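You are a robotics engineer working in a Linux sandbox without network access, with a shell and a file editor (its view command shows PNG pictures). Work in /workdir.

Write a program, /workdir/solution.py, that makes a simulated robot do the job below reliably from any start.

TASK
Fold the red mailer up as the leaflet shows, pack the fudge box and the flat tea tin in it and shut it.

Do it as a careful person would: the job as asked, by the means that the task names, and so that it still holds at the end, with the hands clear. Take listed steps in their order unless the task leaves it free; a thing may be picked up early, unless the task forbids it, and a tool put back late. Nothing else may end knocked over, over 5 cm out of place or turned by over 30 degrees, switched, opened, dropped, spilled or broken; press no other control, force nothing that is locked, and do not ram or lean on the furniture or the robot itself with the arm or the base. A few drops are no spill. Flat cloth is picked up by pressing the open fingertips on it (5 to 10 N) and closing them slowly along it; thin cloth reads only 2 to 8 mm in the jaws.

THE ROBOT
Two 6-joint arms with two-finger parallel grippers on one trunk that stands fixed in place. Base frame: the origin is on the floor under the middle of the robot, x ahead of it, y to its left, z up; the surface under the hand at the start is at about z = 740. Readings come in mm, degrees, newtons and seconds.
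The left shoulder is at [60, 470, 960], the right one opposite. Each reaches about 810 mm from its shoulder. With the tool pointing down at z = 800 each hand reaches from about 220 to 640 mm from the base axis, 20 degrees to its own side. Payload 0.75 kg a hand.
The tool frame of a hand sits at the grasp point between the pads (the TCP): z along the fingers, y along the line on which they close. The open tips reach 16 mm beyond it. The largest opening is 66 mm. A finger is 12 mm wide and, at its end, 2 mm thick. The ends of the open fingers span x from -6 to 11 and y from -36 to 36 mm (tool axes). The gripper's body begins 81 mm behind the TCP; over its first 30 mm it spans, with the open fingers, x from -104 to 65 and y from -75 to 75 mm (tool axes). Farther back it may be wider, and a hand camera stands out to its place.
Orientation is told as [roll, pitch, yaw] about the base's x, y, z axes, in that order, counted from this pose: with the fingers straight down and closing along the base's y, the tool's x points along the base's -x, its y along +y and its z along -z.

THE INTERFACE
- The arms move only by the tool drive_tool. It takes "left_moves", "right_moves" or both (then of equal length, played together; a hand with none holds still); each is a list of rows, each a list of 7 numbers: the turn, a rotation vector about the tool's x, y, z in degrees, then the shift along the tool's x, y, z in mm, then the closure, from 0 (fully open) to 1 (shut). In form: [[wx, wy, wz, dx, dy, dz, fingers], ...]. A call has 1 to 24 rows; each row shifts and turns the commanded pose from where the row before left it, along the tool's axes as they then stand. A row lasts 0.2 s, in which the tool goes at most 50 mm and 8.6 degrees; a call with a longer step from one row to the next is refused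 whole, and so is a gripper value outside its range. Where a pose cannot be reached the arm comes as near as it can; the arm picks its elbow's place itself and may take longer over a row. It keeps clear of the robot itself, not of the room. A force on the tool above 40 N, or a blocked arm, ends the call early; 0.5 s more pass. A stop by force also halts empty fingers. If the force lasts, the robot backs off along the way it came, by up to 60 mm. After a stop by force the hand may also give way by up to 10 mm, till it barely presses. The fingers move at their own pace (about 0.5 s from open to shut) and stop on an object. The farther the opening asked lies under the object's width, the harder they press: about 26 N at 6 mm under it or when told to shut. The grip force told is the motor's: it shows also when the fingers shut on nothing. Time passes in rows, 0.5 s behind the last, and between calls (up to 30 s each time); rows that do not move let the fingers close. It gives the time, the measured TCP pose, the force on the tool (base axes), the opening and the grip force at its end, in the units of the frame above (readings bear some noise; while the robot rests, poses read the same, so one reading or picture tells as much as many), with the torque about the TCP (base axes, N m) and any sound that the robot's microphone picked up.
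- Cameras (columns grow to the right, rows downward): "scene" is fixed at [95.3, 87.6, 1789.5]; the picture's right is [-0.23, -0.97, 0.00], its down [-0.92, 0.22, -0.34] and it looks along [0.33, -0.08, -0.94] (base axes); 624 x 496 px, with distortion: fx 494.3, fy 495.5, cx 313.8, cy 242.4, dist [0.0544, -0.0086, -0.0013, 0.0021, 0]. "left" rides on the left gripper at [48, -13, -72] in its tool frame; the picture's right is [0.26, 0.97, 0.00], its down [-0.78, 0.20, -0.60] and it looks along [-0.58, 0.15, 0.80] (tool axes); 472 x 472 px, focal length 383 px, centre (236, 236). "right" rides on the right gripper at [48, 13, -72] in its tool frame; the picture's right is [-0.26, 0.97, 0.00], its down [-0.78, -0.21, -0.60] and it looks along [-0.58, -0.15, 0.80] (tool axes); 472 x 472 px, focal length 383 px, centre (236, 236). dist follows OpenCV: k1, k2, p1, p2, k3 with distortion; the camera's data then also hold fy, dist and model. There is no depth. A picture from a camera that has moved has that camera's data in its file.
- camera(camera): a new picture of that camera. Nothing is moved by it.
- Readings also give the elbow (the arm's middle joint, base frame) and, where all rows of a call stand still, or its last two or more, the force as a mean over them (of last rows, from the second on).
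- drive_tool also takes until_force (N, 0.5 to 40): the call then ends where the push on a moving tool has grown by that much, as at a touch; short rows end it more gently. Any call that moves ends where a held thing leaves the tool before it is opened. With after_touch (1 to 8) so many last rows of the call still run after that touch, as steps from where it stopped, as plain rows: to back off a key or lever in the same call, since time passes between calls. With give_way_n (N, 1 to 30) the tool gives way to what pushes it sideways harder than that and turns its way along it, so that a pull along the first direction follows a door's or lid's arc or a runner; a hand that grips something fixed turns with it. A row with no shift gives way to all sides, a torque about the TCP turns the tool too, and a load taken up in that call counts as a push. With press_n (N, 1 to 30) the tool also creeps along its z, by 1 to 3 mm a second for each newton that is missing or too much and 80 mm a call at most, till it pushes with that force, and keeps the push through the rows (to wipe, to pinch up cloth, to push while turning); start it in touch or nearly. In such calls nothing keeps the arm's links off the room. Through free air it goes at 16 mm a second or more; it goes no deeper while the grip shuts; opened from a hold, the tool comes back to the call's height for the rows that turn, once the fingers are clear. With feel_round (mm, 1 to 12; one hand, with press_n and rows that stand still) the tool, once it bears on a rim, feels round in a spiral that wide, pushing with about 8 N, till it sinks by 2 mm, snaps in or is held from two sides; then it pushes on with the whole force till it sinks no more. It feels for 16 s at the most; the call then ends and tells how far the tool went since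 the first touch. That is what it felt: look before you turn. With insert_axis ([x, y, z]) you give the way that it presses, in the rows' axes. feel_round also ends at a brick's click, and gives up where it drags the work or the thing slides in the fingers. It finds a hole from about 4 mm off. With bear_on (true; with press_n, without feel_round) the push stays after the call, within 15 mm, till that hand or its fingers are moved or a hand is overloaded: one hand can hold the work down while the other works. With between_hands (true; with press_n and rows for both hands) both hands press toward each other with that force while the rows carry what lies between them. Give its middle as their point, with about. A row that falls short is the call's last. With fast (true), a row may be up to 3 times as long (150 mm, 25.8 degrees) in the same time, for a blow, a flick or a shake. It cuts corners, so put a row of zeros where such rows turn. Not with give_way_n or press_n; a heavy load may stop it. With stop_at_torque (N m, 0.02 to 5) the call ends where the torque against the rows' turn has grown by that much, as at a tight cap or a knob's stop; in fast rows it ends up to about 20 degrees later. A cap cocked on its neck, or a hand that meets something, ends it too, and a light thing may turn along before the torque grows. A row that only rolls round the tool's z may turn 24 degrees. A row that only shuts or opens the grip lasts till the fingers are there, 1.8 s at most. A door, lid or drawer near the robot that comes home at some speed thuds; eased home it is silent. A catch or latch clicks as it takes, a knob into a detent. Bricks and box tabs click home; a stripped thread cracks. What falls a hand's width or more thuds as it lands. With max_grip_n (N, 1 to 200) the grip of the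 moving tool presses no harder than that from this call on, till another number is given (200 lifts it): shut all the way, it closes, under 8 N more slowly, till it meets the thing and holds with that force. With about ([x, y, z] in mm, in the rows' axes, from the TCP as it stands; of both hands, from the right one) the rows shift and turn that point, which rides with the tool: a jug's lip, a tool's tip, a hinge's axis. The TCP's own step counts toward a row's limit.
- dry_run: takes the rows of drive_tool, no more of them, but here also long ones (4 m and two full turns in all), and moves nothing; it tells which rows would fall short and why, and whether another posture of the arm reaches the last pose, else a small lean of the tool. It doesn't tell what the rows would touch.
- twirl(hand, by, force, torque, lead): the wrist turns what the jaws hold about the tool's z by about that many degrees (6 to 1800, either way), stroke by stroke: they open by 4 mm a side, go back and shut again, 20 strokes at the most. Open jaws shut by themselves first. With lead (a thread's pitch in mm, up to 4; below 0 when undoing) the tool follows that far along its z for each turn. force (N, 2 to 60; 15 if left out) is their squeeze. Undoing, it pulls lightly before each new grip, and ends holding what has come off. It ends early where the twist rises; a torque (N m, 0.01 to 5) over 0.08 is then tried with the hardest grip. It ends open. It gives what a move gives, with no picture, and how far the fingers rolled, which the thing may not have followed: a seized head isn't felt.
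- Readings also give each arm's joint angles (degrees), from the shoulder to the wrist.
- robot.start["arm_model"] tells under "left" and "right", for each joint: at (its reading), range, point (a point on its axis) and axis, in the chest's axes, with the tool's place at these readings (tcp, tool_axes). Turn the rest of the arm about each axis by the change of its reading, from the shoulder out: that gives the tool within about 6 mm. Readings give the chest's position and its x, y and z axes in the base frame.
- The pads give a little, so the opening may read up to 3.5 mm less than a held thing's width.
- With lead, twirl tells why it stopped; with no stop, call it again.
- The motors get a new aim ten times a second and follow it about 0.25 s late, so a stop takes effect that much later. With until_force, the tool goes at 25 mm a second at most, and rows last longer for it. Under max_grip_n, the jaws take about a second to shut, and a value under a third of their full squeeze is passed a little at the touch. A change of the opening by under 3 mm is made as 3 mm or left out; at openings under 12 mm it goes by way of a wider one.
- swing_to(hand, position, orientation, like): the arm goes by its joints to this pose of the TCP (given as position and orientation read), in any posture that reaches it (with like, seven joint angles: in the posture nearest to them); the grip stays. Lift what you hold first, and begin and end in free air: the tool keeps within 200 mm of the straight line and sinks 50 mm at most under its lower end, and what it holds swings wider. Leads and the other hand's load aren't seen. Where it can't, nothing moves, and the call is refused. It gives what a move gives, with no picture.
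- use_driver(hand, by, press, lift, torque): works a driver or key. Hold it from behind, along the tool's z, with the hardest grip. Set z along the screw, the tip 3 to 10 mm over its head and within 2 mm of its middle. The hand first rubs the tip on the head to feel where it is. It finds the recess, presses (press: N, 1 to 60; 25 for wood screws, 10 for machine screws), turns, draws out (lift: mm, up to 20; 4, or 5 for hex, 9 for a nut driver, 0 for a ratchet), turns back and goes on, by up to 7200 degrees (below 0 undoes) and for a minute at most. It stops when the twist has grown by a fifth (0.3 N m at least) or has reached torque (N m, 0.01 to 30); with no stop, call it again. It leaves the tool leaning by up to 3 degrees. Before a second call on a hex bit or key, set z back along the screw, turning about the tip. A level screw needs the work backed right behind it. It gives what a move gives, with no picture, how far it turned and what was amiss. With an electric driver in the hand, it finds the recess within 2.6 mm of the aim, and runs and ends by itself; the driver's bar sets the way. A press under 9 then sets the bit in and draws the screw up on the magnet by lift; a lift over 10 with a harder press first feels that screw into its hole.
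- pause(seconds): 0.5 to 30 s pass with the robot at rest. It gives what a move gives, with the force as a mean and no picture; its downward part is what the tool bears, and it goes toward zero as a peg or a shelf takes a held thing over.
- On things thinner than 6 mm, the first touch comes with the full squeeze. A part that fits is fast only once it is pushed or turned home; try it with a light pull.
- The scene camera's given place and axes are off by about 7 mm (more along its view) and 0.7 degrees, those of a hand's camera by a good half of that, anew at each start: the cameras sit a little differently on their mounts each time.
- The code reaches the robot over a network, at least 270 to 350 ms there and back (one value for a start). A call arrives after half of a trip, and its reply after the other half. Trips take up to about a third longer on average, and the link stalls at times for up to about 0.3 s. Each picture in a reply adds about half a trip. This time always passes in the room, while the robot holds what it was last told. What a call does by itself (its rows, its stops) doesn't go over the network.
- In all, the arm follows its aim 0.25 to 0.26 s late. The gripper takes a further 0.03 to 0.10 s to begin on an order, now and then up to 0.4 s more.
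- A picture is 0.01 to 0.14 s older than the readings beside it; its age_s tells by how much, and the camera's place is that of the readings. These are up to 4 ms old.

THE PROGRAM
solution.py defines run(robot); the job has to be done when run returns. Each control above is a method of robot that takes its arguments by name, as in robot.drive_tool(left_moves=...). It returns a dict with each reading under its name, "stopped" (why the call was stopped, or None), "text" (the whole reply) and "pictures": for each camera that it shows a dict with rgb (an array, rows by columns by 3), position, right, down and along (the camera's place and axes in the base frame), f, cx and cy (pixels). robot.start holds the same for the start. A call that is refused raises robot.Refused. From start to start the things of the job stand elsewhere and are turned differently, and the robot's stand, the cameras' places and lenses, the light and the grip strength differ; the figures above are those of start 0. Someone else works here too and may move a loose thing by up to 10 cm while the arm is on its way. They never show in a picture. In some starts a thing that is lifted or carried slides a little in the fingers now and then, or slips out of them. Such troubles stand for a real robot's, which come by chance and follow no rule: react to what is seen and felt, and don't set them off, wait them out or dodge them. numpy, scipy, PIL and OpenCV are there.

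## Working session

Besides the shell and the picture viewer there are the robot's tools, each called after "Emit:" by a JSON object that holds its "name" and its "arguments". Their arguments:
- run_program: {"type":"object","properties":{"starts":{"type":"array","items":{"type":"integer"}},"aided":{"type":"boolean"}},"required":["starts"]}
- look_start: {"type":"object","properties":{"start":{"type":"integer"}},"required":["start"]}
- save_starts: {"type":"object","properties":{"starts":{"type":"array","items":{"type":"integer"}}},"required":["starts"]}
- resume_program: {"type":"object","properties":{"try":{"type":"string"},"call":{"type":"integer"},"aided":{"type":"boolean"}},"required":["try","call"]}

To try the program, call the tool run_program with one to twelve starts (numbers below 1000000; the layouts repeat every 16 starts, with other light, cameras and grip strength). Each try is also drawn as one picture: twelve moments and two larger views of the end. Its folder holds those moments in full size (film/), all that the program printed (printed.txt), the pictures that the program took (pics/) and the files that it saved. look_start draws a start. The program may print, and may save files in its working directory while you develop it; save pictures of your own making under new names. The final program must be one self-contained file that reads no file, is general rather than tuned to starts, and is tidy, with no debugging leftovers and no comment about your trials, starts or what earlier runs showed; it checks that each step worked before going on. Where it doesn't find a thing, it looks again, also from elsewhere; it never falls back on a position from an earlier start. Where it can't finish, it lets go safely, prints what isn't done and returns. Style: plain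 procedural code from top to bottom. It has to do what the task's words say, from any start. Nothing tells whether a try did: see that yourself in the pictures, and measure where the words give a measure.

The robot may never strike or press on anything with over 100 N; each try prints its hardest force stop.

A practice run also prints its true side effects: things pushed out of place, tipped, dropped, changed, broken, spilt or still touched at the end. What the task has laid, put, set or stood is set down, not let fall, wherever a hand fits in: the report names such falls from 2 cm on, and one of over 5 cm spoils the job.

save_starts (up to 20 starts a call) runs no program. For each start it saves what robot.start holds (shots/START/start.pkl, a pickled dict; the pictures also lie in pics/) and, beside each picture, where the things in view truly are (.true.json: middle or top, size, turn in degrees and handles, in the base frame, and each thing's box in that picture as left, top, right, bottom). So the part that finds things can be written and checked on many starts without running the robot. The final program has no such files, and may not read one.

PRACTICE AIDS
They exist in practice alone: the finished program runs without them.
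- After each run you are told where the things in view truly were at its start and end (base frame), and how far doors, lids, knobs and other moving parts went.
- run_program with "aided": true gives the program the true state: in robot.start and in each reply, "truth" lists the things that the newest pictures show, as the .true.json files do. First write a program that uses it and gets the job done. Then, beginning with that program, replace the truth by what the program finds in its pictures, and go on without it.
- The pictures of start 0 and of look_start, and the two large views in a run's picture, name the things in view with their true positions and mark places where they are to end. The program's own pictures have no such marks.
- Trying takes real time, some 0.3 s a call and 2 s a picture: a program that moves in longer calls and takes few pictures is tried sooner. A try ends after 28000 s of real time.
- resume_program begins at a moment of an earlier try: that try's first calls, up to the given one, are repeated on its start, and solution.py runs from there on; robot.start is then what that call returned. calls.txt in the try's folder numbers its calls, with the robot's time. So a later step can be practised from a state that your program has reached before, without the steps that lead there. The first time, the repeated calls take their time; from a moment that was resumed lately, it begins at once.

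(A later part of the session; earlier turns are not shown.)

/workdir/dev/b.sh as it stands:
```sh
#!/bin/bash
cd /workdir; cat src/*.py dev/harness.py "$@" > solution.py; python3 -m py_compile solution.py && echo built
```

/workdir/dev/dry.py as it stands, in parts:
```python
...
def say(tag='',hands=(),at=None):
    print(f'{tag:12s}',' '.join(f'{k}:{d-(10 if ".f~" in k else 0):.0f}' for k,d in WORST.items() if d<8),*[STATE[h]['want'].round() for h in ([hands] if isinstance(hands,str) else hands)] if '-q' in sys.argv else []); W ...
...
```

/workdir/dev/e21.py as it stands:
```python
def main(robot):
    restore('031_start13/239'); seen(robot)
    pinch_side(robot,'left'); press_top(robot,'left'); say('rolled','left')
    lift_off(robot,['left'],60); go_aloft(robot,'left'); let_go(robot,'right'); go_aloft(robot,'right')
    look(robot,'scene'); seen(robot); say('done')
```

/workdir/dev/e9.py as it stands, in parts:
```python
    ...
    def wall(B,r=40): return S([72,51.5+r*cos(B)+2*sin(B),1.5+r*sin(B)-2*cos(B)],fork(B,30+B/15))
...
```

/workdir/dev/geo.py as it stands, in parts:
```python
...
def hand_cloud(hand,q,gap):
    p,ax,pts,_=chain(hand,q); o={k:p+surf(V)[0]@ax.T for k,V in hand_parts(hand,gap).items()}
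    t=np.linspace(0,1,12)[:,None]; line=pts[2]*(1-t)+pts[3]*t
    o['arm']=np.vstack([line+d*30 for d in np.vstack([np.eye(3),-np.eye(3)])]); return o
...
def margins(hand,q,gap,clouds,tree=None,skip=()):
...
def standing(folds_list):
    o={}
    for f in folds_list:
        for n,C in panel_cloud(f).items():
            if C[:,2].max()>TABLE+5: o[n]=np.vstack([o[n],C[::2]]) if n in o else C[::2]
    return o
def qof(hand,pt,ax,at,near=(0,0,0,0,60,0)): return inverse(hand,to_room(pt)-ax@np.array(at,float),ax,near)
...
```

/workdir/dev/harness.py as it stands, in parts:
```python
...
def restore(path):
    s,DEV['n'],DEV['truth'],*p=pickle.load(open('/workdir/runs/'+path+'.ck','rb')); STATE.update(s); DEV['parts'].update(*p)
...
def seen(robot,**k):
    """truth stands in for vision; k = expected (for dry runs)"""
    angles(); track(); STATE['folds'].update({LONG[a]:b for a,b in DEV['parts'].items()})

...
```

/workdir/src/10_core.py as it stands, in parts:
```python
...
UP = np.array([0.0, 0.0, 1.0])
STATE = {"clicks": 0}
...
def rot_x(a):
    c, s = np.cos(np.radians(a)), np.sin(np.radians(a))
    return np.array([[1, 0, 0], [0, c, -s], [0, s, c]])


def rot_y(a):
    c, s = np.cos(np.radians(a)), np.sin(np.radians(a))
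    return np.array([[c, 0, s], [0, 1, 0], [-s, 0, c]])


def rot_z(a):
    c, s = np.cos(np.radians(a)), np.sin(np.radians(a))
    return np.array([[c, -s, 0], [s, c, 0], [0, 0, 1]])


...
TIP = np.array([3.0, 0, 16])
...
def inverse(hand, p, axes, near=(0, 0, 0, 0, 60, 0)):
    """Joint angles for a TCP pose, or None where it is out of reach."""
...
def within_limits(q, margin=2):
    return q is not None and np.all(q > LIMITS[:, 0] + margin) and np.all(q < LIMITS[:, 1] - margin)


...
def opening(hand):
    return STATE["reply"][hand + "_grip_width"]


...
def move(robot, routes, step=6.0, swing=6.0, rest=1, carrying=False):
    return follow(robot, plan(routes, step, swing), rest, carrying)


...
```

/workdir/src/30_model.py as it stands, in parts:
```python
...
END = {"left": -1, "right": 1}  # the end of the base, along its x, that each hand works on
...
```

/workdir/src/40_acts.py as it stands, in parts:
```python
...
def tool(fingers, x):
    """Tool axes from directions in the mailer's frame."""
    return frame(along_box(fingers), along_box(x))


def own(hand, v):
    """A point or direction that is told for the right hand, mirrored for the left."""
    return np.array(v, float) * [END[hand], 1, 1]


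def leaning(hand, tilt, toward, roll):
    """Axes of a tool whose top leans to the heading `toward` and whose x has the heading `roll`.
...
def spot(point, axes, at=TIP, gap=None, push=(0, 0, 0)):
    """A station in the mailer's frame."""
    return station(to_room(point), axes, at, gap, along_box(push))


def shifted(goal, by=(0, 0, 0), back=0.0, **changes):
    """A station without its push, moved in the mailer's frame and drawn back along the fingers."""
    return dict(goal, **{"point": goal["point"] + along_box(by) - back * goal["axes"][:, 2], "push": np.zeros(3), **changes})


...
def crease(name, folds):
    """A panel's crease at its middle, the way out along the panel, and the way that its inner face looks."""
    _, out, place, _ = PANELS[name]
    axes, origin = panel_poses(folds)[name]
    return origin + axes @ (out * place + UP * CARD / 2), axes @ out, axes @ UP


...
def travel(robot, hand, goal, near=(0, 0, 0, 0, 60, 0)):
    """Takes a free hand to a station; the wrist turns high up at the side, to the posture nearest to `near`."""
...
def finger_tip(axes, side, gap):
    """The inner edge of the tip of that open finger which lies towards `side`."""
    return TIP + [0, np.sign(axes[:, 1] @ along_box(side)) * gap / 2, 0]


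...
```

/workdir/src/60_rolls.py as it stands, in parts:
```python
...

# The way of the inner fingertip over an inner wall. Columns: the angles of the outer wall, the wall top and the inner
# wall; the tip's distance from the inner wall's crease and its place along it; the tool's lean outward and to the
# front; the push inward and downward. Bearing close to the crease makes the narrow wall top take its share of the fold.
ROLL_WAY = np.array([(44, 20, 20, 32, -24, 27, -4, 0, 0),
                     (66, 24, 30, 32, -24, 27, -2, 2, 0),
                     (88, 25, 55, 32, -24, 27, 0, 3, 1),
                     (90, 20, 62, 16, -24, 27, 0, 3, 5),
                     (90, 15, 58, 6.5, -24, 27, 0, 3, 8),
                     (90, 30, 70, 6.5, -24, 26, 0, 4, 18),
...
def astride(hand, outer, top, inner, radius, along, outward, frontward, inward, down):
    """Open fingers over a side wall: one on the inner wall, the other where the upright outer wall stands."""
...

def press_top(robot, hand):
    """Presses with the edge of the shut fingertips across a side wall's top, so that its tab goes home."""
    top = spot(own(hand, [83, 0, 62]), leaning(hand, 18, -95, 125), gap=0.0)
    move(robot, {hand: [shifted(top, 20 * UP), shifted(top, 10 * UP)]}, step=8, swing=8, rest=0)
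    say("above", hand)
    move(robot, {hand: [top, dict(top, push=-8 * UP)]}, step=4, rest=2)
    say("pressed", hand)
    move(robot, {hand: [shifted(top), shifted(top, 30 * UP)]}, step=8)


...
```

```bash
cd /workdir; awk '/^ROLL_WAY/,/^def roll_in/' runs/031_start13/solution.py; grep -n "ROLL_WAY" runs/031_start13/solution.py; tail -30 runs/029_start13/printed.txt; tail -32 runs/031_start13/printed.txt; cat dev/opt.py
```

```text
ROLL_WAY = [(35, 50, 32, 42, 40, -70), (55, 62, 32, 42, 40, -70), (72, 75, 32, 42, 40, -70), (88, 84, 32, 42, 40, -72),
            (120, 87, 36, 38, 36, -78), (140, 89, 44, 26, 30, -86), (158, 90, 48, 15, 24, -90), (180, 90, 46, 13, 24, -90)]


def roll_at(hand, inner):
    outer, radius, height, *lean = lean_at(ROLL_WAY, inner)
    return astride(hand, outer, inner, radius, height, lean)


def side_grip(hand, height, gap=None, down=0.0):
    """The jaws astride the middle of a finished side wall."""
    return spot(own(hand, [85, 0, height]), leaning(hand, 24, -90, 90), gap=gap, push=-down * UP)


def roll_in(robot, hand):
1079:ROLL_WAY = [(35, 50, 32, 42, 40, -70), (55, 62, 32, 42, 40, -70), (72, 75, 32, 42, 40, -70), (88, 84, 32, 42, 40, -72),
1084:    outer, radius, height, *lean = lean_at(ROLL_WAY, inner)
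1103:        STATE["folds"] = {**bent(f"{hand} inner", a1), f"{hand} outer": lean_at(ROLL_WAY, a1)[0]}
[205] above r:[82.9  4.1 75.7] e[ 0.8 -0.5 -3.4] F[ 2. -1.  1.] | B=84 F=89 Lbe=85 Lfe=87 Rin=102 Rout=90 Rtop=77 box 378 -10 742 yaw -91 tilt 0
   ## 206 {'heard': 'click'}
[206] press 0 r:[83.8  4.6 64.7] e[1.7 0.  0.7] F[ 2. -2.  8.] | B=87 F=89 Lbe=85 Lfe=87 Rin=98 Rout=90 Rtop=81 box 378 -10 742 yaw -91 tilt 0
clock: 566.1
left_position: [328.3, 45.2, 795.3]
left_orient ['heard']
[207] press 4 r:[83.6  4.6 64.2] e[1.4 0.  0.2] F[ 1. -1. 14.] | B=88 F=89 Lbe=85 Lfe=87 Rin=93 Rout=90 Rtop=86 box 378 -10 742 yaw -91 tilt 0
clock: 567.3
left_position: [328.3, 45.3, 795.2]
left_orient []
[208] press 8 r:[83.5  4.5 63.8] e[ 1.4 -0.1 -0.2] F[-1. -0. 18.] | B=88 F=89 Lbe=85 Lfe=87 Rin=91 Rout=90 Rtop=88 box 378 -9 742 yaw -91 tilt 0
clock: 568.6
left_position: [328.4, 45.3, 795.2]
left_orient []
[209] press 12 r:[83.4  4.5 63.4] e[ 1.2 -0.1 -0.6] F[-2.  0. 27.] | B=88 F=89 Lbe=85 Lfe=87 Rin=85 Rout=90 Rtop=94 box 378 -9 742 yaw -91 tilt 0
clock: 569.8
left_position: [328.4, 45.3, 795.2]
left_orient []
[210] press 16 r:[83.4  4.5 63.4] e[ 1.2 -0.  -0.7] F[-4.  0. 32.] | B=88 F=89 Lbe=85 Lfe=87 Rin=85 Rout=90 Rtop=94 box 378 -9 742 yaw -91 tilt 0
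clock: 571.1
left_position: [328.5, 45.3, 795.2]
left_orient []
[211] off r:[ 84.6   3.1 101.1] e[ 1.2 -1.5 -2.2] F[ 0. -1. -2.] | B=88 F=89 Lbe=85 Lfe=87 Rin=85 Rout=90 Rtop=94 box 378 -10 741 yaw -91 tilt 0
[212] done | B=88 F=89 Lbe=85 Lfe=87 Rin=85 Rout=90 Rtop=94 box 378 -10 742 yaw -91 tilt 0
[216] free l:[-68.7 -52.4 111. ] e[-3.3  0.5 -4.2] F[ 3.  2. -2.] | B=88 F=89 Lbe=85 Rin=85 Rout=90 Rtop=94 box 378 -9 741 yaw -91 tilt 0
[223] front r:[ 42.8 -54.   36.7] e[ 0.8 -2.5 -4.8] F[ 0.  0. 15.] | B=89 F=90 Lbe=85 Lfe=87 Rbe=89 Rin=85 Rout=90 Rtop=94 box 376 -9 742 yaw -90 tilt 0
[228] edge l:[-207.2  -31.8    0.4] e[ 1.5 -1.8  0.4] F[-13.  -8.  12.] | B=89 F=90 Lbe=85 Lfe=87 Rbe=89 Rin=85 Rout=90 Rtop=94 box 376 -9 742 yaw -90 tilt 0
[229] top l:[-149.6  -32.4   53.5] e[ -8.1  -2.4 -10.5] F[-5. -3.  1.] | B=89 F=90 Lbe=85 Lfe=87 Lin=74 Lout=5 Ltop=15 Rbe=89 Rin=85 Rout=90 Rtop=94 box 377 -9 742 yaw -91 tilt 0
[230] prised l:[-120.1  -32.2   78. ] e[-2.7 -0.1 -4.9] F[-0. -0. -3.] | B=89 F=90 Lbe=85 Lfe=87 Lin=68 Lout=18 Ltop=13 Rbe=89 Rin=85 Rout=90 Rtop=94 box 377 -9 742 yaw -91 tilt 0
[235] under l:[-163.4   -7.6   17.9] e[-1.7 -0.3 -2. ] F[-2. -2.  2.] | B=89 F=90 Lbe=85 Lfe=87 Lin=50 Lout=8 Ltop=8 Rbe=89 Rin=85 Rout=90 Rtop=94 box 377 -9 742 yaw -91 tilt 0
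[236] lift 0 l:[-145.8   -8.3   47.6] e[-0.5 -0.9 -0.3] F[-2. -1. -3.] | B=89 F=90 Lbe=85 Lfe=87 Lin=48 Lout=34 Ltop=8 Rbe=89 Rin=85 Rout=90 Rtop=94 box 377 -9 742 yaw -91 tilt 0
[237] lift 1 l:[-118.4   -8.4   65.2] e[ 0.1 -1.  -0.8] F[-1. -0. -2.] | B=89 F=90 Lbe=86 Lfe=87 Lin=48 Lout=60 Ltop=8 Rbe=89 Rin=85 Rout=90 Rtop=94 box 377 -9 742 yaw -91 tilt 0
[238] lift 2 l:[-84.3 -10.2  72.3] e[-1.  -0.6 -2.5] F[-3. -0.  3.] | B=89 F=90 Lbe=89 Lfe=89 Lin=39 Lout=89 Ltop=7 Rbe=89 Rin=85 Rout=90 Rtop=94 box 377 -9 742 yaw -91 tilt 0
[239] out l:[-199.4  -13.3   90.7] e[-0.7 -1.3 -2.2] F[ 2.  3. -2.] | B=89 F=90 Lin=37 Lout=44 Ltop=5 Rbe=89 Rin=85 Rout=90 Rtop=94 box 377 -9 742 yaw -91 tilt 0
[243] at l:[-147.9    0.8   64.5] e[ 0.4 -1.2  0.6] F[-2. -2.  1.] | B=89 F=90 Lbe=86 Lfe=87 Lin=42 Lout=53 Ltop=6 Rbe=89 Rin=85 Rout=90 Rtop=94 box 377 -9 742 yaw -91 tilt 0
[244] roll 60 gap 63.5/63 l:[-106.6    0.9   66.4] e[ 1.1 -1.1 -1.7] F[-4. -1.  2.] | B=89 F=90 Lbe=88 Lfe=89 Lin=43 Lout=80 Ltop=6 Rbe=89 Rin=85 Rout=90 Rtop=94 box 377 -9 742 yaw -91 tilt 0
[245] roll 85 gap 51.0/51 l:[-80.1   0.7  52.4] e[-3.  -1.3 -4.4] F[-3.  1.  4.] | B=89 F=90 Lbe=90 Lfe=90 Lin=79 Lout=90 Ltop=16 Rbe=89 Rin=85 Rout=90 Rtop=94 box 377 -9 741 yaw -91 tilt 0
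[246] roll 106 gap 42.5/43 l:[-71.2  -1.8  44.2] e[ 1.1 -3.8 -3.7] F[-3. -0.  2.] | B=89 F=90 Lbe=90 Lfe=90 Lin=104 Lout=90 Ltop=14 Rbe=89 Rin=85 Rout=90 Rtop=94 box 377 -9 741 yaw -91 tilt 0
[247] roll 140 gap 38.5/37 l:[-72.7   0.8  26.4] e[-1.4 -1.2 -1.3] F[-3. -1.  3.] | B=89 F=90 Lbe=89 Lfe=89 Lin=131 Lout=88 Ltop=13 Rbe=89 Rin=85 Rout=90 Rtop=94 box 377 -9 741 yaw -91 tilt 0
[248] roll 158 gap 28.0/27 l:[-75.6   2.6  20.4] e[0.2 0.6 4.1] F[-4. -3.  5.] | B=89 F=90 Lbe=90 Lfe=90 Lin=138 Lout=90 Ltop=17 Rbe=89 Rin=85 Rout=90 Rtop=94 box 377 -9 741 yaw -91 tilt 0
[249] roll 172 gap 19.5/16 l:[-80.3   2.8  19.1] e[1.2 0.8 4.6] F[4. 2. 2.] | B=89 F=90 Lbe=90 Lfe=90 Lin=130 Lout=90 Ltop=37 Rbe=89 Rin=85 Rout=90 Rtop=94 box 377 -10 742 yaw -91 tilt 0
[250] roll 180 gap 12.0/10 l:[-83.5   2.7  18.2] e[1.2 0.7 4. ] F[ 1.  3. -0.] | B=89 F=90 Lbe=90 Lfe=90 Lin=124 Lout=90 Ltop=52 Rbe=89 Rin=85 Rout=90 Rtop=94 box 377 -10 741 yaw -91 tilt 0
[251] shut 9.5 l:[-84.7   2.7  18.5] e[0.1 0.7 4.2] F[ 2.  2. -1.] | B=89 F=90 Lbe=90 Lfe=90 Lin=120 Lout=90 Ltop=59 Rbe=89 Rin=85 Rout=90 Rtop=94 box 377 -10 742 yaw -91 tilt 0
[252] above l:[-84.4   3.2  75.3] e[-2.2 -1.3 -2.8] F[-0. -1.  0.] | F=90 Lbe=86 Lfe=87 Lin=76 Lout=52 Ltop=32 Rbe=89 Rin=85 Rout=90 Rtop=94 box 377 -9 742 yaw -91 tilt 0
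[253] pressed l:[-84.9   3.2  62.3] e[-2.7 -1.4 -1.8] F[ 2. -1. 11.] | F=90 Lbe=85 Lfe=87 Lin=88 Lout=48 Ltop=34 Rbe=89 Rin=85 Rout=90 Rtop=94 box 377 -9 741 yaw -91 tilt 0
[254] rolled l:[-83.7   3.6  75.6] e[-1.4 -1.  -2.4] F[ 0.  0. -2.] | F=90 Lbe=85 Lfe=87 Lin=76 Lout=48 Ltop=32 Rbe=89 Rin=85 Rout=90 Rtop=94 box 377 -9 741 yaw -91 tilt 0
[260] done | B=89 F=90 Lin=76 Lout=48 Rbe=89 Rin=85 Rout=90 Rtop=94 box 377 -9 741 yaw -91 tilt 0
exec(open('/workdir/dev/geo.py').read())
from scipy.optimize import minimize
BOXES=[(370,10,-85),(385,-10,-95),(365,0,-95)]
def prep(ways,holder):
    W=[]
    for b in BOXES:
        STATE['box']=np.array(b,float)
        tree=cKDTree(np.vstack([v for h,pt,lean,g in holder for v in hand_cloud(h,qof(h,pt,leaning('right',*lean),TIP),g).values()])) if holder else None
        W.append((b,tree,[standing([dict(w['folds'],**e) for e in w.get('extra',[{}])]) for w in ways]))
    return W
def ev(hand,w,lean,W,i,near):
    worst=(1e9,''); pen=0; qs=[]
    for b,tree,cl in W:
        STATE['box']=np.array(b,float); ax=leaning('right',*lean); q=qof(hand,w['p'],ax,w['at'](ax) if 'at' in w else TIP,near)
        if q is None: return 1e3,(-99,'reach'),np.array(near,float)
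        m=margins(hand,q,w.get('gap',0),cl[i],tree,w.get('skip',())); worst=min(worst,min((v,k) for k,v in m.items())); qs.append(q)
        pen+=sum(max(w.get('cap',20)-v,0)**2/20 for k,v in m.items() if not k.startswith(('f+','f-')))+sum(max(10-v,0)**2/20 for k,v in m.items() if k.startswith(('f+','f-')))
    return pen/len(W)+(w['cost'](leaning('right',*lean)) if 'cost' in w else 0),worst,qs[0]
def vec(l): return np.array([l[0]*cos(l[1]),l[0]*sin(l[1]),l[2]],float)
def unvec(v): return (np.hypot(v[0],v[1]),heading(v),v[2])
def tune(hand,ways,leans,holder,near=(0,0,0,0,60,0),smooth=0.004,rounds=3):
    W=prep(ways,holder); V=[vec(l) for l in leans]; Q=[None]*len(V)
    for i in range(len(V)): Q[i]=ev(hand,ways[i],unvec(V[i]),W,i,Q[i-1] if i else near)[2]
    for r in range(rounds):
        for i in range(len(V)):
            def f(v):
                c,_,q=ev(hand,ways[i],unvec(v),W,i,Q[i])
                return c+sum(smooth*(((v-V[j])*[1,1,.35])**2).sum()+smooth*.15*((q-Q[j])[3:]**2).sum() for j in (i-1,i+1) if 0<=j<len(V))
            V[i]=minimize(f,V[i],method='Nelder-Mead',options=dict(initial_simplex=V[i]+np.vstack([[0,0,0],np.diag([6,6,18])])/(1+r/2),maxfev=40)).x
            Q[i]=ev(hand,ways[i],unvec(V[i]),W,i,Q[i])[2]
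    for i,w in enumerate(ways):
        c,worst,q=ev(hand,w,unvec(V[i]),W,i,Q[i]); print(' ',w['tag'],np.round(unvec(V[i])),f'cost {c:.1f} worst {worst[0]:.0f} {worst[1]}',q.round())
def grid(hand,ways,holder,tilts,towards,rolls,near,smooth=0.004,refine=True):
    W=prep(ways,holder); W1=W[:1]; L=[]
    for i,w in enumerate(ways):
        C=[]
        for t in tilts:
            for a in towards:
                for r in rolls:
                    c,worst,q=ev(hand,w,(t,a,r),W1,i,near)
                    if q[4]*near[4]>0 and c<300: C.append((c,(t,a,r),q))
        L.append(C)
    cost=np.array([c[0] for c in L[0]]); back=[]
    for A,B in zip(L,L[1:]):
        qa=np.array([c[2] for c in A]); qb=np.array([c[2] for c in B]); D=cost[:,None]+smooth*.5*((qa[:,None,3:]-qb[None,:,3:])**2).sum(2)
        back.append(D.argmin(0)); cost=D.min(0)+np.array([c[0] for c in B])
    i=[cost.argmin()]
    for b in back[::-1]: i.append(b[i[-1]])
    leans=[list(C[j][1]) for C,j in zip(L,i[::-1])]
    for k in range(1,len(leans)): leans[k][2]=leans[k-1][2]+wrap(leans[k][2]-leans[k-1][2])
    tune(hand,ways,leans,holder,L[0][i[-1]][2],smooth,rounds=2)
```

```bash
cd /workdir; cat > /tmp/t.py <<'E'
exec(open('/workdir/dev/geo.py').read()); exec(open('/workdir/dev/harness.py').read())
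restore('031_start13/239'); seen(None); print(STATE['box'])
for hand in ('left',):
  for flip in (1,-1):
    print(hand,flip)
    for row in ROLL_WAY:
        g=astride(hand,*row); ax=g['axes']@np.diag([flip,flip,1]); at=g['at']*[1,flip,1]
        for near in ((0,0,0,0,60,0),(0,0,0,0,-60,0)):
            print('  ',inverse(hand,g['point']-ax@at,ax,near).round(),end='')
        print(g['gap'])
E
python3 /tmp/t.py
```

```text
[374.6  -6.7 -90.6]
left 1
   [  36.   22.  114.   41.   38. -175.]   [  36.   22.  114. -139.  -38.    5.]44.0
   [  41.   23.  109.   37.   37. -167.]   [  41.   23.  109. -143.  -37.   13.]44.0
   [  46.   28.  104.   35.   33. -162.]   [  46.   28.  104. -145.  -33.   18.]44.0
   [  46.   28.  104.   36.   33. -162.]   [  46.   28.  104. -144.  -33.   18.]21.726732469973722
   [  45.   27.  105.   36.   33. -163.]   [  45.   27.  105. -144.  -33.   17.]10.055759308837393
   [  46.   28.  104.   34.   34. -161.]   [  46.   28.  104. -146.  -34.   19.]12.696704776882047
   [  48.   29.  102.   25.   35. -152.]   [  48.   29.  102. -155.  -35.   28.]14.801373019551173
   [  50.   30.  100.   15.   36. -142.]   [  50.   30.  100. -165.  -36.   38.]14.403675771121481
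   [  53.   33.   97.    2.   38. -130.]   [  53.   33.   97.    2.   38. -130.]19.00222826853795
   [  57.   38.   92.  -15.   40. -113.]   [  57.   38.   92.  -15.   40. -113.]27.409455972620506
   [  58.   39.   92.  -20.   42. -108.]   [  58.   39.   92.  -20.   42. -108.]9.500000000000014
left -1
   [ 36.  22. 113.  41.  39.   5.]   [ 36.  22. 113.  41.  39.   5.]44.0
   [ 41.  24. 108.  37.  38.  13.]   [ 41.  24. 108.  37.  38.  13.]44.0
   [ 46.  29. 102.  35.  34.  18.]   [ 46.  29. 102.  35.  34.  18.]44.0
   [ 45.  28. 103.  35.  34.  18.]   [ 45.  28. 103.  35.  34.  18.]21.726732469973722
   [ 45.  28. 104.  35.  34.  17.]   [ 45.  28. 104.  35.  34.  17.]10.055759308837393
   [ 45.  28. 103.  34.  34.  19.]   [ 45.  28. 103.  34.  34.  19.]12.696704776882047
   [ 47.  29. 101.  25.  35.  27.]   [ 47.  29. 101.  25.  35.  27.]14.801373019551173
   [49. 31. 99. 15. 37. 37.]   [49. 31. 99. 15. 37. 37.]14.403675771121481
   [52. 33. 96.  2. 38. 49.]   [52. 33. 96.  2. 38. 49.]19.00222826853795
   [ 57.  39.  91. -15.  41.  66.]   [ 57.  39.  91. -15.  41.  66.]27.409455972620506
   [ 57.  39.  91. -20.  43.  71.]   [ 57.  39.  91. -20.  43.  71.]9.500000000000014
```

```bash
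cd /workdir; python3 - <<'E'
s=open('src/60_rolls.py').read()
s=s.replace("""(44, 20, 20, 32, -24, 27, -4, 0, 0),
                     (66, 24, 30, 32, -24, 27, -2, 2, 0),
                     (88, 25, 55, 32, -24, 27, 0, 3, 1),""","""(44, 20, 20, 32, -24, 25, 8, 0, 0),
                     (66, 24, 30, 32, -24, 26, 5, 2, 0),
                     (88, 25, 55, 32, -24, 27, 1, 3, 1),""")
open('src/60_rolls.py','w').write(s)
E
python3 dev/dry.py dev/e21.py -q
```

```text
Traceback (most recent call last):
  File "/workdir/dev/dry.py", line 49, in <module>
    main(Fake()); say('end')
    ~~~~^^^^^^^^
  File "<string>", line 3, in main
  File "<string>", line 1094, in pinch_side
  File "<string>", line 328, in move
  File "<string>", line 321, in plan
Failed: the left arm cannot reach [349. 163. 851.]
```

```bash
cd /workdir; cat > /tmp/t.py <<'E'
exec(open('/workdir/dev/geo.py').read()); exec(open('/workdir/dev/harness.py').read())
restore('031_start13/239'); seen(None); print(STATE['box'])
hand='left'
for o,f,sk in ((25,8,0),(20,10,0),(15,10,0),(25,0,20),(25,0,-20),(25,15,0),(10,15,0)):
    g=astride(hand,44,20,20,32,-24,o,f,0,0); g['axes']=g['axes']@rot_z(sk)
    for s in (shifted(g, own(hand, [25, 0, 15]), 40),shifted(g, own(hand, [15, 0, 0])),g):
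        print('  ',inverse(hand,s['point']-s['axes']@s['at'],s['axes']).round(),end='')
    print(o,f,sk)
E
python3 /tmp/t.py
```

```text
[374.6  -6.7 -90.6]
   [  36.    6.  125.   31.   32. -171.]   [  39.   17.  123. -141.  -24.    3.]   [  41.   18.  120. -143.  -24.    7.]25 8 0
   [  39.    6.  123.   18.   32. -157.]   [  42.   16.  121.   22.   24. -159.]   [  44.   17.  119.   20.   24. -156.]20 10 0
   [  42.    7.  120.    8.   36. -145.]   [  44.   16.  119.    9.   28. -145.]   [  46.   18.  116.    8.   29. -142.]15 10 0
   [ 32.  11. 117.  32.  43. 169.]   [ 36.  20. 116.  37.  35. 166.]   [ 37.  21. 114.  36.  35. 168.]25 0 20
   [  34.    9.  120.   32.   42. -150.]   [  37.   18.  119.   38.   33. -154.]   [  39.   19.  117.   37.   33. -151.]25 0 -20
   [  38.    4.  130.   30.   22. -171.]   [  41.   15.  127. -138.  -15.   -1.]   [  43.   16.  124. -143.  -15.    5.]25 15 0
   [  48.    6.  120.   -7.   36. -130.]   [  48.   16.  119.   -9.   28. -127.]   [  50.   18.  116.   -9.   29. -125.]10 15 0
```

```bash
cd /workdir; python3 - <<'E'
s=open('src/60_rolls.py').read()
s=s.replace("""(44, 20, 20, 32, -24, 25, 8, 0, 0),
                     (66, 24, 30, 32, -24, 26, 5, 2, 0),
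                     (88, 25, 55, 32, -24, 27, 1, 3, 1),""","""(44, 20, 20, 32, -24, 15, 8, 0, 0),
                     (66, 24, 30, 32, -24, 20, 5, 2, 0),
                     (88, 25, 55, 32, -24, 26, 1, 3, 1),""")
open('src/60_rolls.py','w').write(s)
E
python3 dev/dry.py dev/e21.py -q
```

```text
at           l.f~left inner:-5 [  45.   18.  115.   10.   31. -145.]
roll 1 gap 44.0/44  [  46.   21.  109.   19.   33. -150.]
roll 2 gap 44.0/44 l.f~left inner:-5 [  47.   28.  103.   33.   33. -159.]
roll 3 gap 21.726732469973722/22  [  46.   28.  104.   36.   33. -162.]
roll 4 gap 10.055759308837393/10  [  45.   27.  105.   36.   33. -163.]
roll 5 gap 12.696704776882047/13  [  46.   28.  104.   34.   34. -161.]
roll 6 gap 14.801373019551173/15  [  48.   29.  102.   25.   35. -152.]
roll 7 gap 14.403675771121481/14 l.f~left inner:-3 [  50.   30.  100.   15.   36. -142.]
roll 8 gap 19.00222826853795/19  [  53.   33.   97.    2.   38. -130.]
roll 9 gap 27.409455972620506/27 l.f~left inner:-2 [  57.   38.   92.  -15.   40. -113.]
roll 10 gap 9.500000000000014/10 l.f~left inner:-6 [  58.   39.   92.  -20.   42. -108.]
shut 2.0     l.f~left front ear:-2 l.f~left outer:-4 l.f~left top:-3 l.f~left inner:-4 [  58.   39.   92.  -20.   42. -108.]
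above         [  58.   33.   89.  -21.   51. -145.]
pressed       [  58.   34.   90.  -21.   50. -145.]
rolled        [  58.   31.   88.  -20.   53. -146.]
done         r.f~front:-3
end          
```

```bash
cd /workdir; dev/b.sh dev/e21.py
```

```text
built
```

Emit:
{"name": "resume_program", "arguments": {"try": "031_start13", "call": 239, "aided": true}}

```text
start 13: the program ran to its end; ended at 731 s after 25 calls; force stops 0; side effects: none; picture: runs/034_start13/film.png
truly, at the start (base frame, mm): red mailer middle [330.0, -1.0, 741.0], turned -79.0 degrees; fudge box middle [269.0, 352.0, 748.0], turned 148.0 degrees; red mailer inside top [334.0, 0.0, 743.0], turned -79.0 degrees; flat tea tin middle [351.0, -321.0, 748.0], turned 112.0 degrees; red mailer left back ear middle [387.0, 120.0, 741.0], turned to 0.0 degrees (shut 90.0, open 0.0); red mailer left lid wing middle [468.0, 126.0, 741.0], turned to 0.0 degrees (shut 90.0, open 0.0); red mailer left inner wall middle [295.0, 177.0, 741.0], turned to -0.0 degrees (shut 90.0, open 0.0); red mailer right outer wall middle [353.0, -116.0, 741.0], turned to -0.0 degrees (shut 90.0, open 0.0); red mailer left wall top middle [301.0, 146.0, 741.0], turned to -0.0 degrees (shut 90.0, open 0.0); red mailer right wall top middle [360.0, -148.0, 741.0], turned to -0.0 degrees (shut 90.0, open 0.0); red mailer right front ear middle [274.0, -122.0, 741.0], turned to -0.0 degrees (shut 90.0, open 0.0); red mailer right inner wall middle [366.0, -179.0, 741.0], turned to -0.0 degrees (shut 90.0, open 0.0); red mailer left outer wall middle [308.0, 114.0, 741.0], turned to -0.0 degrees (shut 90.0, open 0.0); red mailer right back ear middle [429.0, -91.0, 741.0], turned to 0.0 degrees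 (shut 90.0, open 0.0); red mailer front wall middle [252.0, -17.0, 741.0], turned to 0.0 degrees (shut 90.0, open 0.0); red mailer back wall middle [410.0, 15.0, 741.0], turned to -0.0 degrees (shut 90.0, open 0.0)
truly, at the end (base frame, mm): red mailer middle [377.0, -9.0, 741.0], turned -91.0 degrees; fudge box middle [269.0, 352.0, 748.0], turned 148.0 degrees; red mailer inside top [381.0, -9.0, 743.0], turned -91.0 degrees; flat tea tin middle [351.0, -321.0, 748.0], turned 112.0 degrees; red mailer right lid wing middle [428.0, -108.0, 850.0], turned to 0.9 degrees (shut 90.0, open 0.0); red mailer tuck flap middle [431.0, -10.0, 925.0], turned to 0.0 degrees (shut 90.0, open 0.0); red mailer right wall top middle [376.0, -94.0, 799.0], turned to 93.9 degrees (shut 90.0, open 0.0); red mailer lid middle [430.0, -10.0, 849.0], turned to 0.3 degrees (shut 90.0, open 0.0); red mailer left lid wing middle [431.0, 88.0, 850.0], turned to 0.1 degrees (shut 90.0, open 0.0); red mailer right outer wall middle [376.0, -98.0, 771.0], turned to 89.5 degrees (shut 90.0, open 0.0); red mailer right inner wall middle [376.0, -91.0, 771.0], turned to 85.4 degrees (shut 90.0, open 0.0); red mailer left inner wall middle [379.0, 92.0, 802.0], turned to 80.3 degrees (shut 90.0, open 0.0); red mailer back wall middle [429.0, -10.0, 771.0], turned to 89.2 degrees (shut 90.0, open 0.0); red mailer left outer wall middle [379.0, 98.0, 764.0], turned to 49.2 degrees (shut 90.0, open 0.0); red mailer left back ear middle [408.0, 77.0, 769.0], turned to 85.4 degrees (shut 90.0, open 0.0); red mailer left front ear middle [349.0, 77.0, 769.0], turned to 86.3 degrees (shut 90.0, open 0.0)
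truly, parts that move: red mailer left back ear turns from 90 (shut) to 0 (open) degrees: 0 at the start, 0 to 90.1 on the way, 85.4 at the end; red mailer left lid wing turns from 90 (shut) to 0 (open) degrees: 0 at the start, 0 to 0.1 on the way, 0.1 at the end; red mailer left inner wall turns from 90 (shut) to 0 (open) degrees: -0 at the start, -0 to 138.3 on the way, 80.3 at the end; red mailer right outer wall turns from 90 (shut) to 0 (open) degrees: -0 at the start, -0 to 89.5 on the way, 89.5 at the end; red mailer left wall top turns from 90 (shut) to 0 (open) degrees: -0 at the start, -0 to -0 on the way, -0 at the end; red mailer right wall top turns from 90 (shut) to 0 (open) degrees: -0 at the start, -0 to 94.1 on the way, 93.9 at the end; red mailer right front ear turns from 90 (shut) to 0 (open) degrees: -0 at the start, -0 to -0 on the way, -0 at the end; red mailer right inner wall turns from 90 (shut) to 0 (open) degrees: -0 at the start, -0 to 85.4 on the way, 85.4 at the end
lt 0
[244] roll 1 gap 43.5/44 l:[-97.4 -26.3  89.6] e[-0.3 -2.3 -0.3] F[-3. -1.  1.] | B=89 F=90 Lbe=88 Lfe=88 Lin=41 Lout=72 Ltop=5 Rin=85 Rtop=94 box 377 -9 742 yaw -91 tilt 0
[245] roll 2 gap 43.5/44 l:[-54.4 -26.1  74.4] e[ 2.1 -2.1  0.3] F[-3. -2.  2.] | B=89 F=90 Lbe=90 Lfe=90 Lin=64 Lout=90 Ltop=13 Rin=85 Rtop=94 box 377 -9 742 yaw -91 tilt 0
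[246] roll 3 gap 22.8/22 l:[-70.9 -26.2  69.1] e[-0.8 -2.2 -0.7] F[2. 5. 3.] | B=89 F=90 Lbe=89 Lfe=89 Lin=73 Lout=89 Ltop=12 Rin=85 Rtop=94 box 377 -10 742 yaw -91 tilt 0
[247] roll 4 gap 13.0/10 l:[-82.6 -26.9  65.4] e[-2.  -2.9 -4.2] F[2. 5. 3.] | B=89 F=90 Lbe=89 Lfe=89 Lin=89 Lout=86 Ltop=13 Rin=85 Rtop=94 box 377 -9 742 yaw -91 tilt 0
[248] roll 5 gap 18.0/13 l:[-80.3 -29.4  55.7] e[ -2.3  -5.4 -10.3] F[-2.  1. 15.] | B=89 F=90 Lbe=89 Lfe=89 Lin=128 Lout=83 Rin=85 Rtop=94 box 377 -9 741 yaw -90 tilt 0
[249] roll 6 gap 17.5/15 l:[-77.4 -29.3  54.1] e[-1.6 -5.3 -6.4] F[-1. -1. 18.] | B=89 F=90 Lbe=89 Lfe=89 Lin=130 Lout=86 Ltop=2 Rin=85 Rtop=94 box 377 -9 741 yaw -90 tilt 0
[250] roll 7 gap 15.5/14 l:[-75.4 -31.4  43.2] e[  0.3  -8.4 -10.4] F[ 2. -0. 10.] | B=89 F=90 Lbe=90 Lfe=90 Lin=137 Lout=90 Ltop=19 Rin=85 Rtop=94 box 376 -9 741 yaw -90 tilt 0
[251] roll 8 gap 21.0/19 l:[-69.7 -26.4  32.6] e[ 1.2 -7.4 -8.3] F[-2. -3.  2.] | B=89 F=90 Lbe=90 Lfe=90 Lin=138 Lout=90 Ltop=16 Rin=85 Rtop=94 box 376 -9 741 yaw -90 tilt 0
[252] roll 9 gap 27.5/27 l:[-61.9 -11.9  15.6] e[ 0.3 -1.9 -0.5] F[-1. -1.  3.] | B=89 F=90 Lbe=90 Lfe=90 Lin=136 Lout=90 Ltop=20 Rin=85 Rtop=94 box 378 -10 742 yaw -91 tilt 0
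[253] roll 10 gap 12.0/10 l:[-78.7 -12.2  14.4] e[ 1.3 -4.2  0.4] F[ 1. -2.  5.] | B=89 F=90 Lbe=90 Lfe=90 Lin=125 Lout=90 Ltop=50 Rin=85 Rtop=94 box 377 -9 743 yaw -91 tilt 1
[254] shut 8.2 l:[-85.  -11.9  14.1] e[-0.3 -3.9  0.1] F[ 0. -1. 10.] | B=89 F=90 Lbe=90 Lfe=90 Lin=122 Lout=90 Ltop=58 Rin=85 Rtop=94 box 377 -9 743 yaw -91 tilt 1
[256] above l:[-83.1  -2.7  71.4] e[-0.1 -2.7 -0.6] F[0. 0. 1.] | B=89 F=90 Lbe=86 Lfe=87 Lin=80 Lout=52 Ltop=29 Rin=85 Rtop=94 box 377 -9 742 yaw -91 tilt 0
[257] pressed l:[-83.3  -2.   61. ] e[-0.3 -2.  -1. ] F[ 2. -1. 17.] | B=89 F=90 Lbe=85 Lfe=87 Lin=91 Lout=49 Ltop=31 Rin=85 Rtop=94 box 377 -9 741 yaw -91 tilt 0
[258] rolled l:[-83.5  -2.1  91.1] e[-0.5 -2.1 -0.9] F[ 0.  1. -2.] | B=89 F=90 Lbe=85 Lfe=86 Lin=80 Lout=49 Ltop=29 Rin=85 Rtop=94 box 377 -9 741 yaw -91 tilt 0
[264] done | B=89 Lbe=85 Lfe=86 Lin=80 Lout=49 Ltop=29 Rin=85 Rout=90 Rtop=94 box 377 -9 741 yaw -91 tilt 0
```

```bash
cd /workdir; cat > /tmp/t.py <<'E'
exec(open('/workdir/dev/geo.py').read())
import sys
STATE['box']=np.array([378,0,-90.])
for lid in (0,-45):
  folds={'front':90,'back':90,'lid':lid}
  for s in ('left','right'): folds.update({s+' front ear':90,s+' back ear':90,s+' outer':90,s+' top':90,s+' inner':90})
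  cl=standing([folds])
  for (pl,py,pz) in ((24,-8,14),(32,0,18),(16,-20,16)):
    ax=leaning('left',pl,-90,90); q=qof('left',[-85,py,pz],ax,TIP)
    m=margins('left',q,9,cl,None,('left inner','left outer','left top','left front ear','left back ear'))
    print('lid',lid,'pinch',pl,py,pz,q.round(),min((round(v),k) for k,v in m.items()))
    tree=cKDTree(np.vstack(list(hand_cloud('left',q,9).values()))); R=[]
    for y in (15,25,35):
      for t in (20,30,40,50):
        for w in (-60,-40,-20,0,20,40):
          for r in range(0,360,30):
            ax=leaning('right',t,w,r)
            for near in ((0,0,0,0,60,0),):
              q=qof('right',[-83,y,66],ax,TIP,near)
              if not within_limits(q): continue
              m=margins('right',q,0,cl,tree,('left inner','left outer','left top','left front ear','left back ear')); v,k=min((v,k) for k,v in m.items())
              R.append((v,k,y,t,w,r,q.round()))
    R.sort(key=lambda a:-a[0])
    for a in R[:5]: print('   %.0f'%a[0],*a[1:])
E
time python3 /tmp/t.py
```

```text
lid 0 pinch 24 -8 14 [ 60.  38.  97. -35.  38. -93.] (-2, 'f+~front')
   -2 motor~tuck 25 30 0 90 [  53.   53.   56.   24.   49. -140.]
   -2 motor~tuck 25 40 0 90 [  51.   50.   67.   42.   38. -157.]
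   -2 hands 25 50 0 90 [  49.   49.   75. -113.  -33.   -2.]
   -3 cam~lid 15 40 0 90 [  51.   49.   69.   42.   36. -158.]
   -3 cam~lid 15 50 0 90 [  50.   48.   77. -111.  -32.   -4.]
lid 0 pinch 32 0 18 [ 62.  38. 100. -50.  38. -78.] (-3, 'f+~front')
   -2 motor~lid 25 50 0 90 [  49.   49.   75. -113.  -33.   -2.]
   -2 motor~tuck 25 40 0 90 [  51.   50.   67.   42.   38. -157.]
   -3 rail~tuck 25 40 -40 0 [ 61.  46.  75. -19.  21. -14.]
   -3 hands 15 50 -20 120 [ 55.  44.  86. -97. -11. -53.]
   -3 cam~lid 15 30 0 90 [  53.   52.   59.   24.   47. -139.]
lid 0 pinch 16 -20 16 [  59.   37.   95.  -21.   41. -107.] (-2, 'f+~front')
   -3 hands 25 40 0 90 [  51.   50.   67.   42.   38. -157.]
   -3 hands 15 50 -20 120 [ 55.  44.  86. -97. -11. -53.]
   -3 cam~lid 15 40 0 90 [  51.   49.   69.   42.   36. -158.]
   -3 hands 25 40 -40 120 [  61.   46.   76.  -20.   20. -133.]
   -3 hands 15 50 -20 60 [ 56.  44.  85. -99. -11.  10.]
lid -45 pinch 24 -8 14 [ 60.  38.  97. -35.  38. -93.] (-2, 'f+~front')
   10 cam~lid 15 40 20 30 [ 48.  58.  51.  42.  58. -91.]
   8 d405~tuck 35 30 0 300 [51. 56. 50. 23. 52. 11.]
   7 hands 35 30 0 330 [ 52.  56.  50.  23.  52. -19.]
   6 reach 25 30 20 120 [  50.   62.   39.   28.   66. -169.]
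   6 cam~lid 25 40 20 30 [ 47.  60.  47.  41.  60. -90.]
lid -45 pinch 32 0 18 [ 62.  38. 100. -50.  38. -78.] (-3, 'f+~front')
   13 hands 35 30 0 30 [ 52.  56.  51.  23.  51. -79.]
   10 hands 25 30 0 300 [52. 54. 53. 24. 50. 11.]
   10 cam~lid 15 40 20 30 [ 48.  58.  51.  42.  58. -91.]
   10 rail~lid 35 30 0 330 [ 52.  56.  50.  23.  52. -19.]
   9 hands 15 30 20 120 [  51.   59.   44.   29.   64. -169.]
lid -45 pinch 16 -20 16 [  59.   37.   95.  -21.   41. -107.] (-2, 'f+~front')
   6 reach 25 30 20 120 [  50.   62.   39.   28.   66. -169.]
   6 cam~lid 25 40 20 30 [ 47.  60.  47.  41.  60. -90.]
   6 hands 35 30 0 300 [51. 56. 50. 23. 52. 11.]
   4 hands 15 30 20 120 [  51.   59.   44.   29.   64. -169.]
   4 hands 15 40 20 30 [ 48.  58.  51.  42.  58. -91.]
real	0m25.914s
user	0m25.755s
sys	0m0.148s
```

```bash
cd /workdir; python3 - <<'E'
s=open('src/60_rolls.py').read()
a=s.index("# The way of the inner fingertip"); b=s.index("def press_top")
s=s[:a]+'''# The way of the inner fingertip over a side wall. Columns: its distance from the mailer's middle and its height, the
# tool's lean outward, and the push inward and downward. Sliding away from the crease, close to it, the fingertip draws
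# the narrow wall top along, which would else leave the whole fold to the inner wall's crease.
ROLL_WAY = [(160, 56, 15, 0, 0), (137, 57, 15, 1, 0), (119, 69, 15, 2, 0), (99, 74, 15, 2, 0), (80, 73, 15, 4, 2),
            (74, 66, 15, 7, 7), (70.5, 57, 15, 4, 10), (70, 48, 13, 1, 10), (70, 38, 8, 0, 8), (69, 26, 3, 0, 4),
            (68, 14, 0, 0, 3)]


def astride(hand, x, z, outward, inward, down, gap=21.5):
    lean = rot_x(16) @ rot_y(END[hand] * outward)
    axes = tool(lean @ -UP, lean @ [0, 1, 0])
    return spot(own(hand, [x, -6 - 0.25 * z, z]), axes, finger_tip(axes, own(hand, [-1, 0, 0]), gap), gap, own(hand, [-inward, 0, -down]))


def pinch_side(robot, hand):
    """Wipes an inner wall down with the open jaws, pinches it against the outer one and lets go again."""
    route = [astride(hand, *row) for row in ROLL_WAY]
    travel(robot, hand, shifted(route[0], back=40))
    move(robot, {hand: route[:2]}, step=8, rest=0)
    say("at", hand, route[0]["at"])
    for k, goal in enumerate(route[2:]):
        move(robot, {hand: [goal]}, step=4)
        say(f"roll {k + 2} gap {opening(hand)}", hand, goal["at"])
    shut = astride(hand, 84.5, 14, 0, 0, 0, gap=0.0)
    move(robot, {hand: [dict(shut, gap=9.0), shut]}, step=2, rest=3)
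    say(f"shut {opening(hand)}", hand)
    move(robot, {hand: [dict(shut, gap=26.0), astride(hand, 71.5, 78, 0, 0, 0, gap=26.0)]}, step=8, rest=0)


'''+s[b:]
open('src/60_rolls.py','w').write(s)
E
python3 dev/dry.py dev/e21.py -q; dev/b.sh dev/e21.py
```

```text
at           l.f~left inner:-10 [  49.   21.  118.   -5.   20. -130.]
roll 2 gap 21.5 l.f~left inner:-6 [  51.   21.  115.   -6.   23. -126.]
roll 3 gap 21.5 l.f~left inner:-9 [  53.   22.  111.   -7.   26. -124.]
roll 4 gap 21.5 l.f~left inner:-6 [  55.   24.  107.   -8.   27. -121.]
roll 5 gap 21.5  [  55.   26.  106.   -8.   27. -121.]
roll 6 gap 21.5  [  55.   28.  105.   -9.   26. -120.]
roll 7 gap 21.5  [  56.   30.  103.  -11.   28. -118.]
roll 8 gap 21.5  [  57.   33.   99.  -16.   34. -113.]
roll 9 gap 21.5  [  58.   36.   94.  -19.   40. -110.]
roll 10 gap 21.5 l.rail~left inner:1 [  58.   39.   91.  -20.   43. -108.]
shut 2.0     l.f~left front ear:-2 l.rail~left inner:1 [  58.   39.   92.  -20.   42. -108.]
above        l.rail~left inner:1 [  58.   33.   89.  -21.   51. -145.]
pressed       [  58.   34.   90.  -21.   50. -145.]
rolled        [  58.   31.   88.  -20.   53. -146.]
done         r.f~front:-3
end          
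built
```

Emit:
{"name": "resume_program", "arguments": {"try": "031_start13", "call": 239, "aided": true}}

```text
start 13: the program ran to its end; ended at 726 s after 25 calls; force stops 0; side effects: none; picture: runs/035_start13/film.png
truly, at the start (base frame, mm): red mailer middle [330.0, -1.0, 741.0], turned -79.0 degrees; fudge box middle [269.0, 352.0, 748.0], turned 148.0 degrees; red mailer inside top [334.0, 0.0, 743.0], turned -79.0 degrees; flat tea tin middle [351.0, -321.0, 748.0], turned 112.0 degrees; red mailer left back ear middle [387.0, 120.0, 741.0], turned to 0.0 degrees (shut 90.0, open 0.0); red mailer left lid wing middle [468.0, 126.0, 741.0], turned to 0.0 degrees (shut 90.0, open 0.0); red mailer left inner wall middle [295.0, 177.0, 741.0], turned to -0.0 degrees (shut 90.0, open 0.0); red mailer right outer wall middle [353.0, -116.0, 741.0], turned to -0.0 degrees (shut 90.0, open 0.0); red mailer left wall top middle [301.0, 146.0, 741.0], turned to -0.0 degrees (shut 90.0, open 0.0); red mailer right wall top middle [360.0, -148.0, 741.0], turned to -0.0 degrees (shut 90.0, open 0.0); red mailer right front ear middle [274.0, -122.0, 741.0], turned to -0.0 degrees (shut 90.0, open 0.0); red mailer right inner wall middle [366.0, -179.0, 741.0], turned to -0.0 degrees (shut 90.0, open 0.0); red mailer left outer wall middle [308.0, 114.0, 741.0], turned to -0.0 degrees (shut 90.0, open 0.0); red mailer right back ear middle [429.0, -91.0, 741.0], turned to 0.0 degrees (shut 90.0, open 0.0); red mailer front wall middle [252.0, -17.0, 741.0], turned to 0.0 degrees (shut 90.0, open 0.0); red mailer back wall middle [410.0, 15.0, 741.0], turned to -0.0 degrees (shut 90.0, open 0.0)
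truly, at the end (base frame, mm): red mailer middle [376.0, -11.0, 741.0], turned -90.0 degrees; fudge box middle [269.0, 352.0, 748.0], turned 148.0 degrees; red mailer inside top [380.0, -11.0, 743.0], turned -90.0 degrees; flat tea tin middle [351.0, -321.0, 748.0], turned 112.0 degrees; red mailer right lid wing middle [429.0, -110.0, 850.0], turned to 0.9 degrees (shut 90.0, open 0.0); red mailer tuck flap middle [431.0, -11.0, 925.0], turned to 0.0 degrees (shut 90.0, open 0.0); red mailer right wall top middle [376.0, -96.0, 799.0], turned to 94.0 degrees (shut 90.0, open 0.0); red mailer lid middle [429.0, -11.0, 849.0], turned to 0.3 degrees (shut 90.0, open 0.0); red mailer left lid wing middle [430.0, 87.0, 850.0], turned to 0.1 degrees (shut 90.0, open 0.0); red mailer right outer wall middle [376.0, -100.0, 771.0], turned to 89.5 degrees (shut 90.0, open 0.0); red mailer right inner wall middle [376.0, -93.0, 771.0], turned to 85.3 degrees (shut 90.0, open 0.0); red mailer left wall top middle [377.0, 116.0, 788.0], turned to 43.0 degrees (shut 90.0, open 0.0); red mailer left inner wall middle [376.0, 90.0, 804.0], turned to 62.8 degrees (shut 90.0, open 0.0); red mailer back wall middle [428.0, -11.0, 771.0], turned to 88.8 degrees (shut 90.0, open 0.0); red mailer left outer wall middle [376.0, 96.0, 763.0], turned to 48.2 degrees (shut 90.0, open 0.0); red mailer front wall middle [324.0, -11.0, 770.0], turned to 89.9 degrees (shut 90.0, open 0.0)
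truly, parts that move: red mailer left back ear turns from 90 (shut) to 0 (open) degrees: 0 at the start, 0 to 0 on the way, 0 at the end; red mailer left lid wing turns from 90 (shut) to 0 (open) degrees: 0 at the start, 0 to 0.1 on the way, 0.1 at the end; red mailer left inner wall turns from 90 (shut) to 0 (open) degrees: -0 at the start, -0 to 110.6 on the way, 62.8 at the end; red mailer right outer wall turns from 90 (shut) to 0 (open) degrees: -0 at the start, -0 to 89.5 on the way, 89.5 at the end; red mailer left wall top turns from 90 (shut) to 0 (open) degrees: -0 at the start, -0 to 80.1 on the way, 43 at the end; red mailer right wall top turns from 90 (shut) to 0 (open) degrees: -0 at the start, -0 to 94.1 on the way, 94 at the end; red mailer right front ear turns from 90 (shut) to 0 (open) degrees: -0 at the start, -0 to -0 on the way, -0 at the end; red mailer right inner wall turns from 90 (shut) to 0 (open) degrees: -0 at the start, -0 to 85.3 on the way, 85.3 at the end
[243] at l:[-137.7  -21.7   55.7] e[-0.7 -1.5 -1.3] F[-3. -2.  1.] | B=89 F=90 Lin=39 Lout=49 Ltop=5 Rin=85 Rtop=94 box 377 -9 742 yaw -91 tilt 0
[244] roll 2 gap 22.0 l:[-117.6  -23.9   70.9] e[ 1.4 -0.6  1.9] F[-1.  0. -3.] | B=89 F=90 Lin=38 Lout=64 Ltop=5 Rin=85 Rtop=94 box 377 -9 742 yaw -91 tilt 0
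[245] roll 3 gap 22.0 l:[-98.1 -25.   73.5] e[ 0.9 -0.5 -0.5] F[-3. -2.  1.] | B=89 F=90 Lin=39 Lout=80 Ltop=5 Rin=85 Rtop=94 box 377 -9 742 yaw -91 tilt 0
[246] roll 4 gap 21.2 l:[-78.7 -24.5  71.1] e[ 1.3 -0.3 -1.9] F[-7. -1.  4.] | B=89 F=90 Lin=57 Lout=90 Ltop=14 Rin=85 Rtop=94 box 377 -9 741 yaw -91 tilt 0
[247] roll 5 gap 22.0 l:[-70.1 -25.6  63.2] e[ 3.9 -3.1 -2.8] F[-4. -1.  6.] | B=89 F=90 Lin=70 Lout=90 Ltop=37 Rin=85 Rtop=94 box 377 -9 742 yaw -91 tilt 0
[248] roll 6 gap 22.5 l:[-70.9 -26.9  46.4] e[ -0.4  -6.6 -10.6] F[-1. -2.  4.] | B=89 F=90 Lin=75 Lout=87 Ltop=71 Rin=85 Rtop=94 box 377 -9 741 yaw -91 tilt 0
[249] roll 7 gap 22.8 l:[-75.3 -25.9  33.5] e[ -5.3  -7.9 -14.5] F[-1. -1.  2.] | B=89 F=90 Lin=88 Lout=89 Ltop=80 Rin=85 Rtop=94 box 377 -9 741 yaw -91 tilt 0
[250] roll 8 gap 22.5 l:[-74.  -22.3  26.8] e[ -4.   -6.8 -11.2] F[-1. -2.  3.] | B=89 F=90 Lin=91 Lout=89 Ltop=79 Rin=85 Rtop=94 box 377 -9 741 yaw -91 tilt 0
[251] roll 9 gap 22.2 l:[-71.1 -16.2  20.1] e[-2.1 -3.7 -5.9] F[-2. -3.  2.] | B=89 F=90 Lin=91 Lout=89 Ltop=76 Rin=85 Rtop=94 box 377 -9 742 yaw -91 tilt 0
[252] roll 10 gap 22.2 l:[-69.4 -10.4  12.5] e[-1.4 -0.9 -1.5] F[-2. -1.  3.] | B=89 F=90 Lin=92 Lout=89 Ltop=76 Rin=85 Rtop=94 box 377 -9 742 yaw -91 tilt 0
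   !! 253 stopped in row 4 (left hand): the held thing left the tool; the commanded pose is now the measured one
[254] shut 8.5 l:[-84.4 -10.3  11.6] e[ 0.1 -0.8 -2.4] F[ 5.  2. -0.] | B=89 F=90 Lin=111 Lout=90 Ltop=69 Rin=85 Rtop=94 box 376 -10 742 yaw -90 tilt 0
[256] above l:[-85.7  -0.5  68.1] e[-2.7 -0.5 -3.9] F[1. 0. 1.] | B=89 F=90 Lin=66 Lout=50 Ltop=45 Rin=85 Rtop=94 box 376 -10 741 yaw -90 tilt 0
[257] pressed l:[-85.   -0.   60.8] e[-2.  -0.  -1.2] F[-0. -2. 15.] | B=89 F=90 Lin=73 Lout=48 Ltop=49 Rin=85 Rtop=94 box 376 -11 742 yaw -90 tilt 0
[258] rolled l:[-85.7  -0.2  88.5] e[-2.7 -0.2 -3.5] F[-0.  1. -2.] | B=89 F=90 Lin=63 Lout=48 Ltop=43 Rin=85 Rtop=94 box 376 -11 741 yaw -90 tilt 0
[264] done | B=89 F=90 Lin=63 Lout=48 Ltop=43 Rin=85 Rout=90 Rtop=94 box 376 -11 741 yaw -90 tilt 0
```

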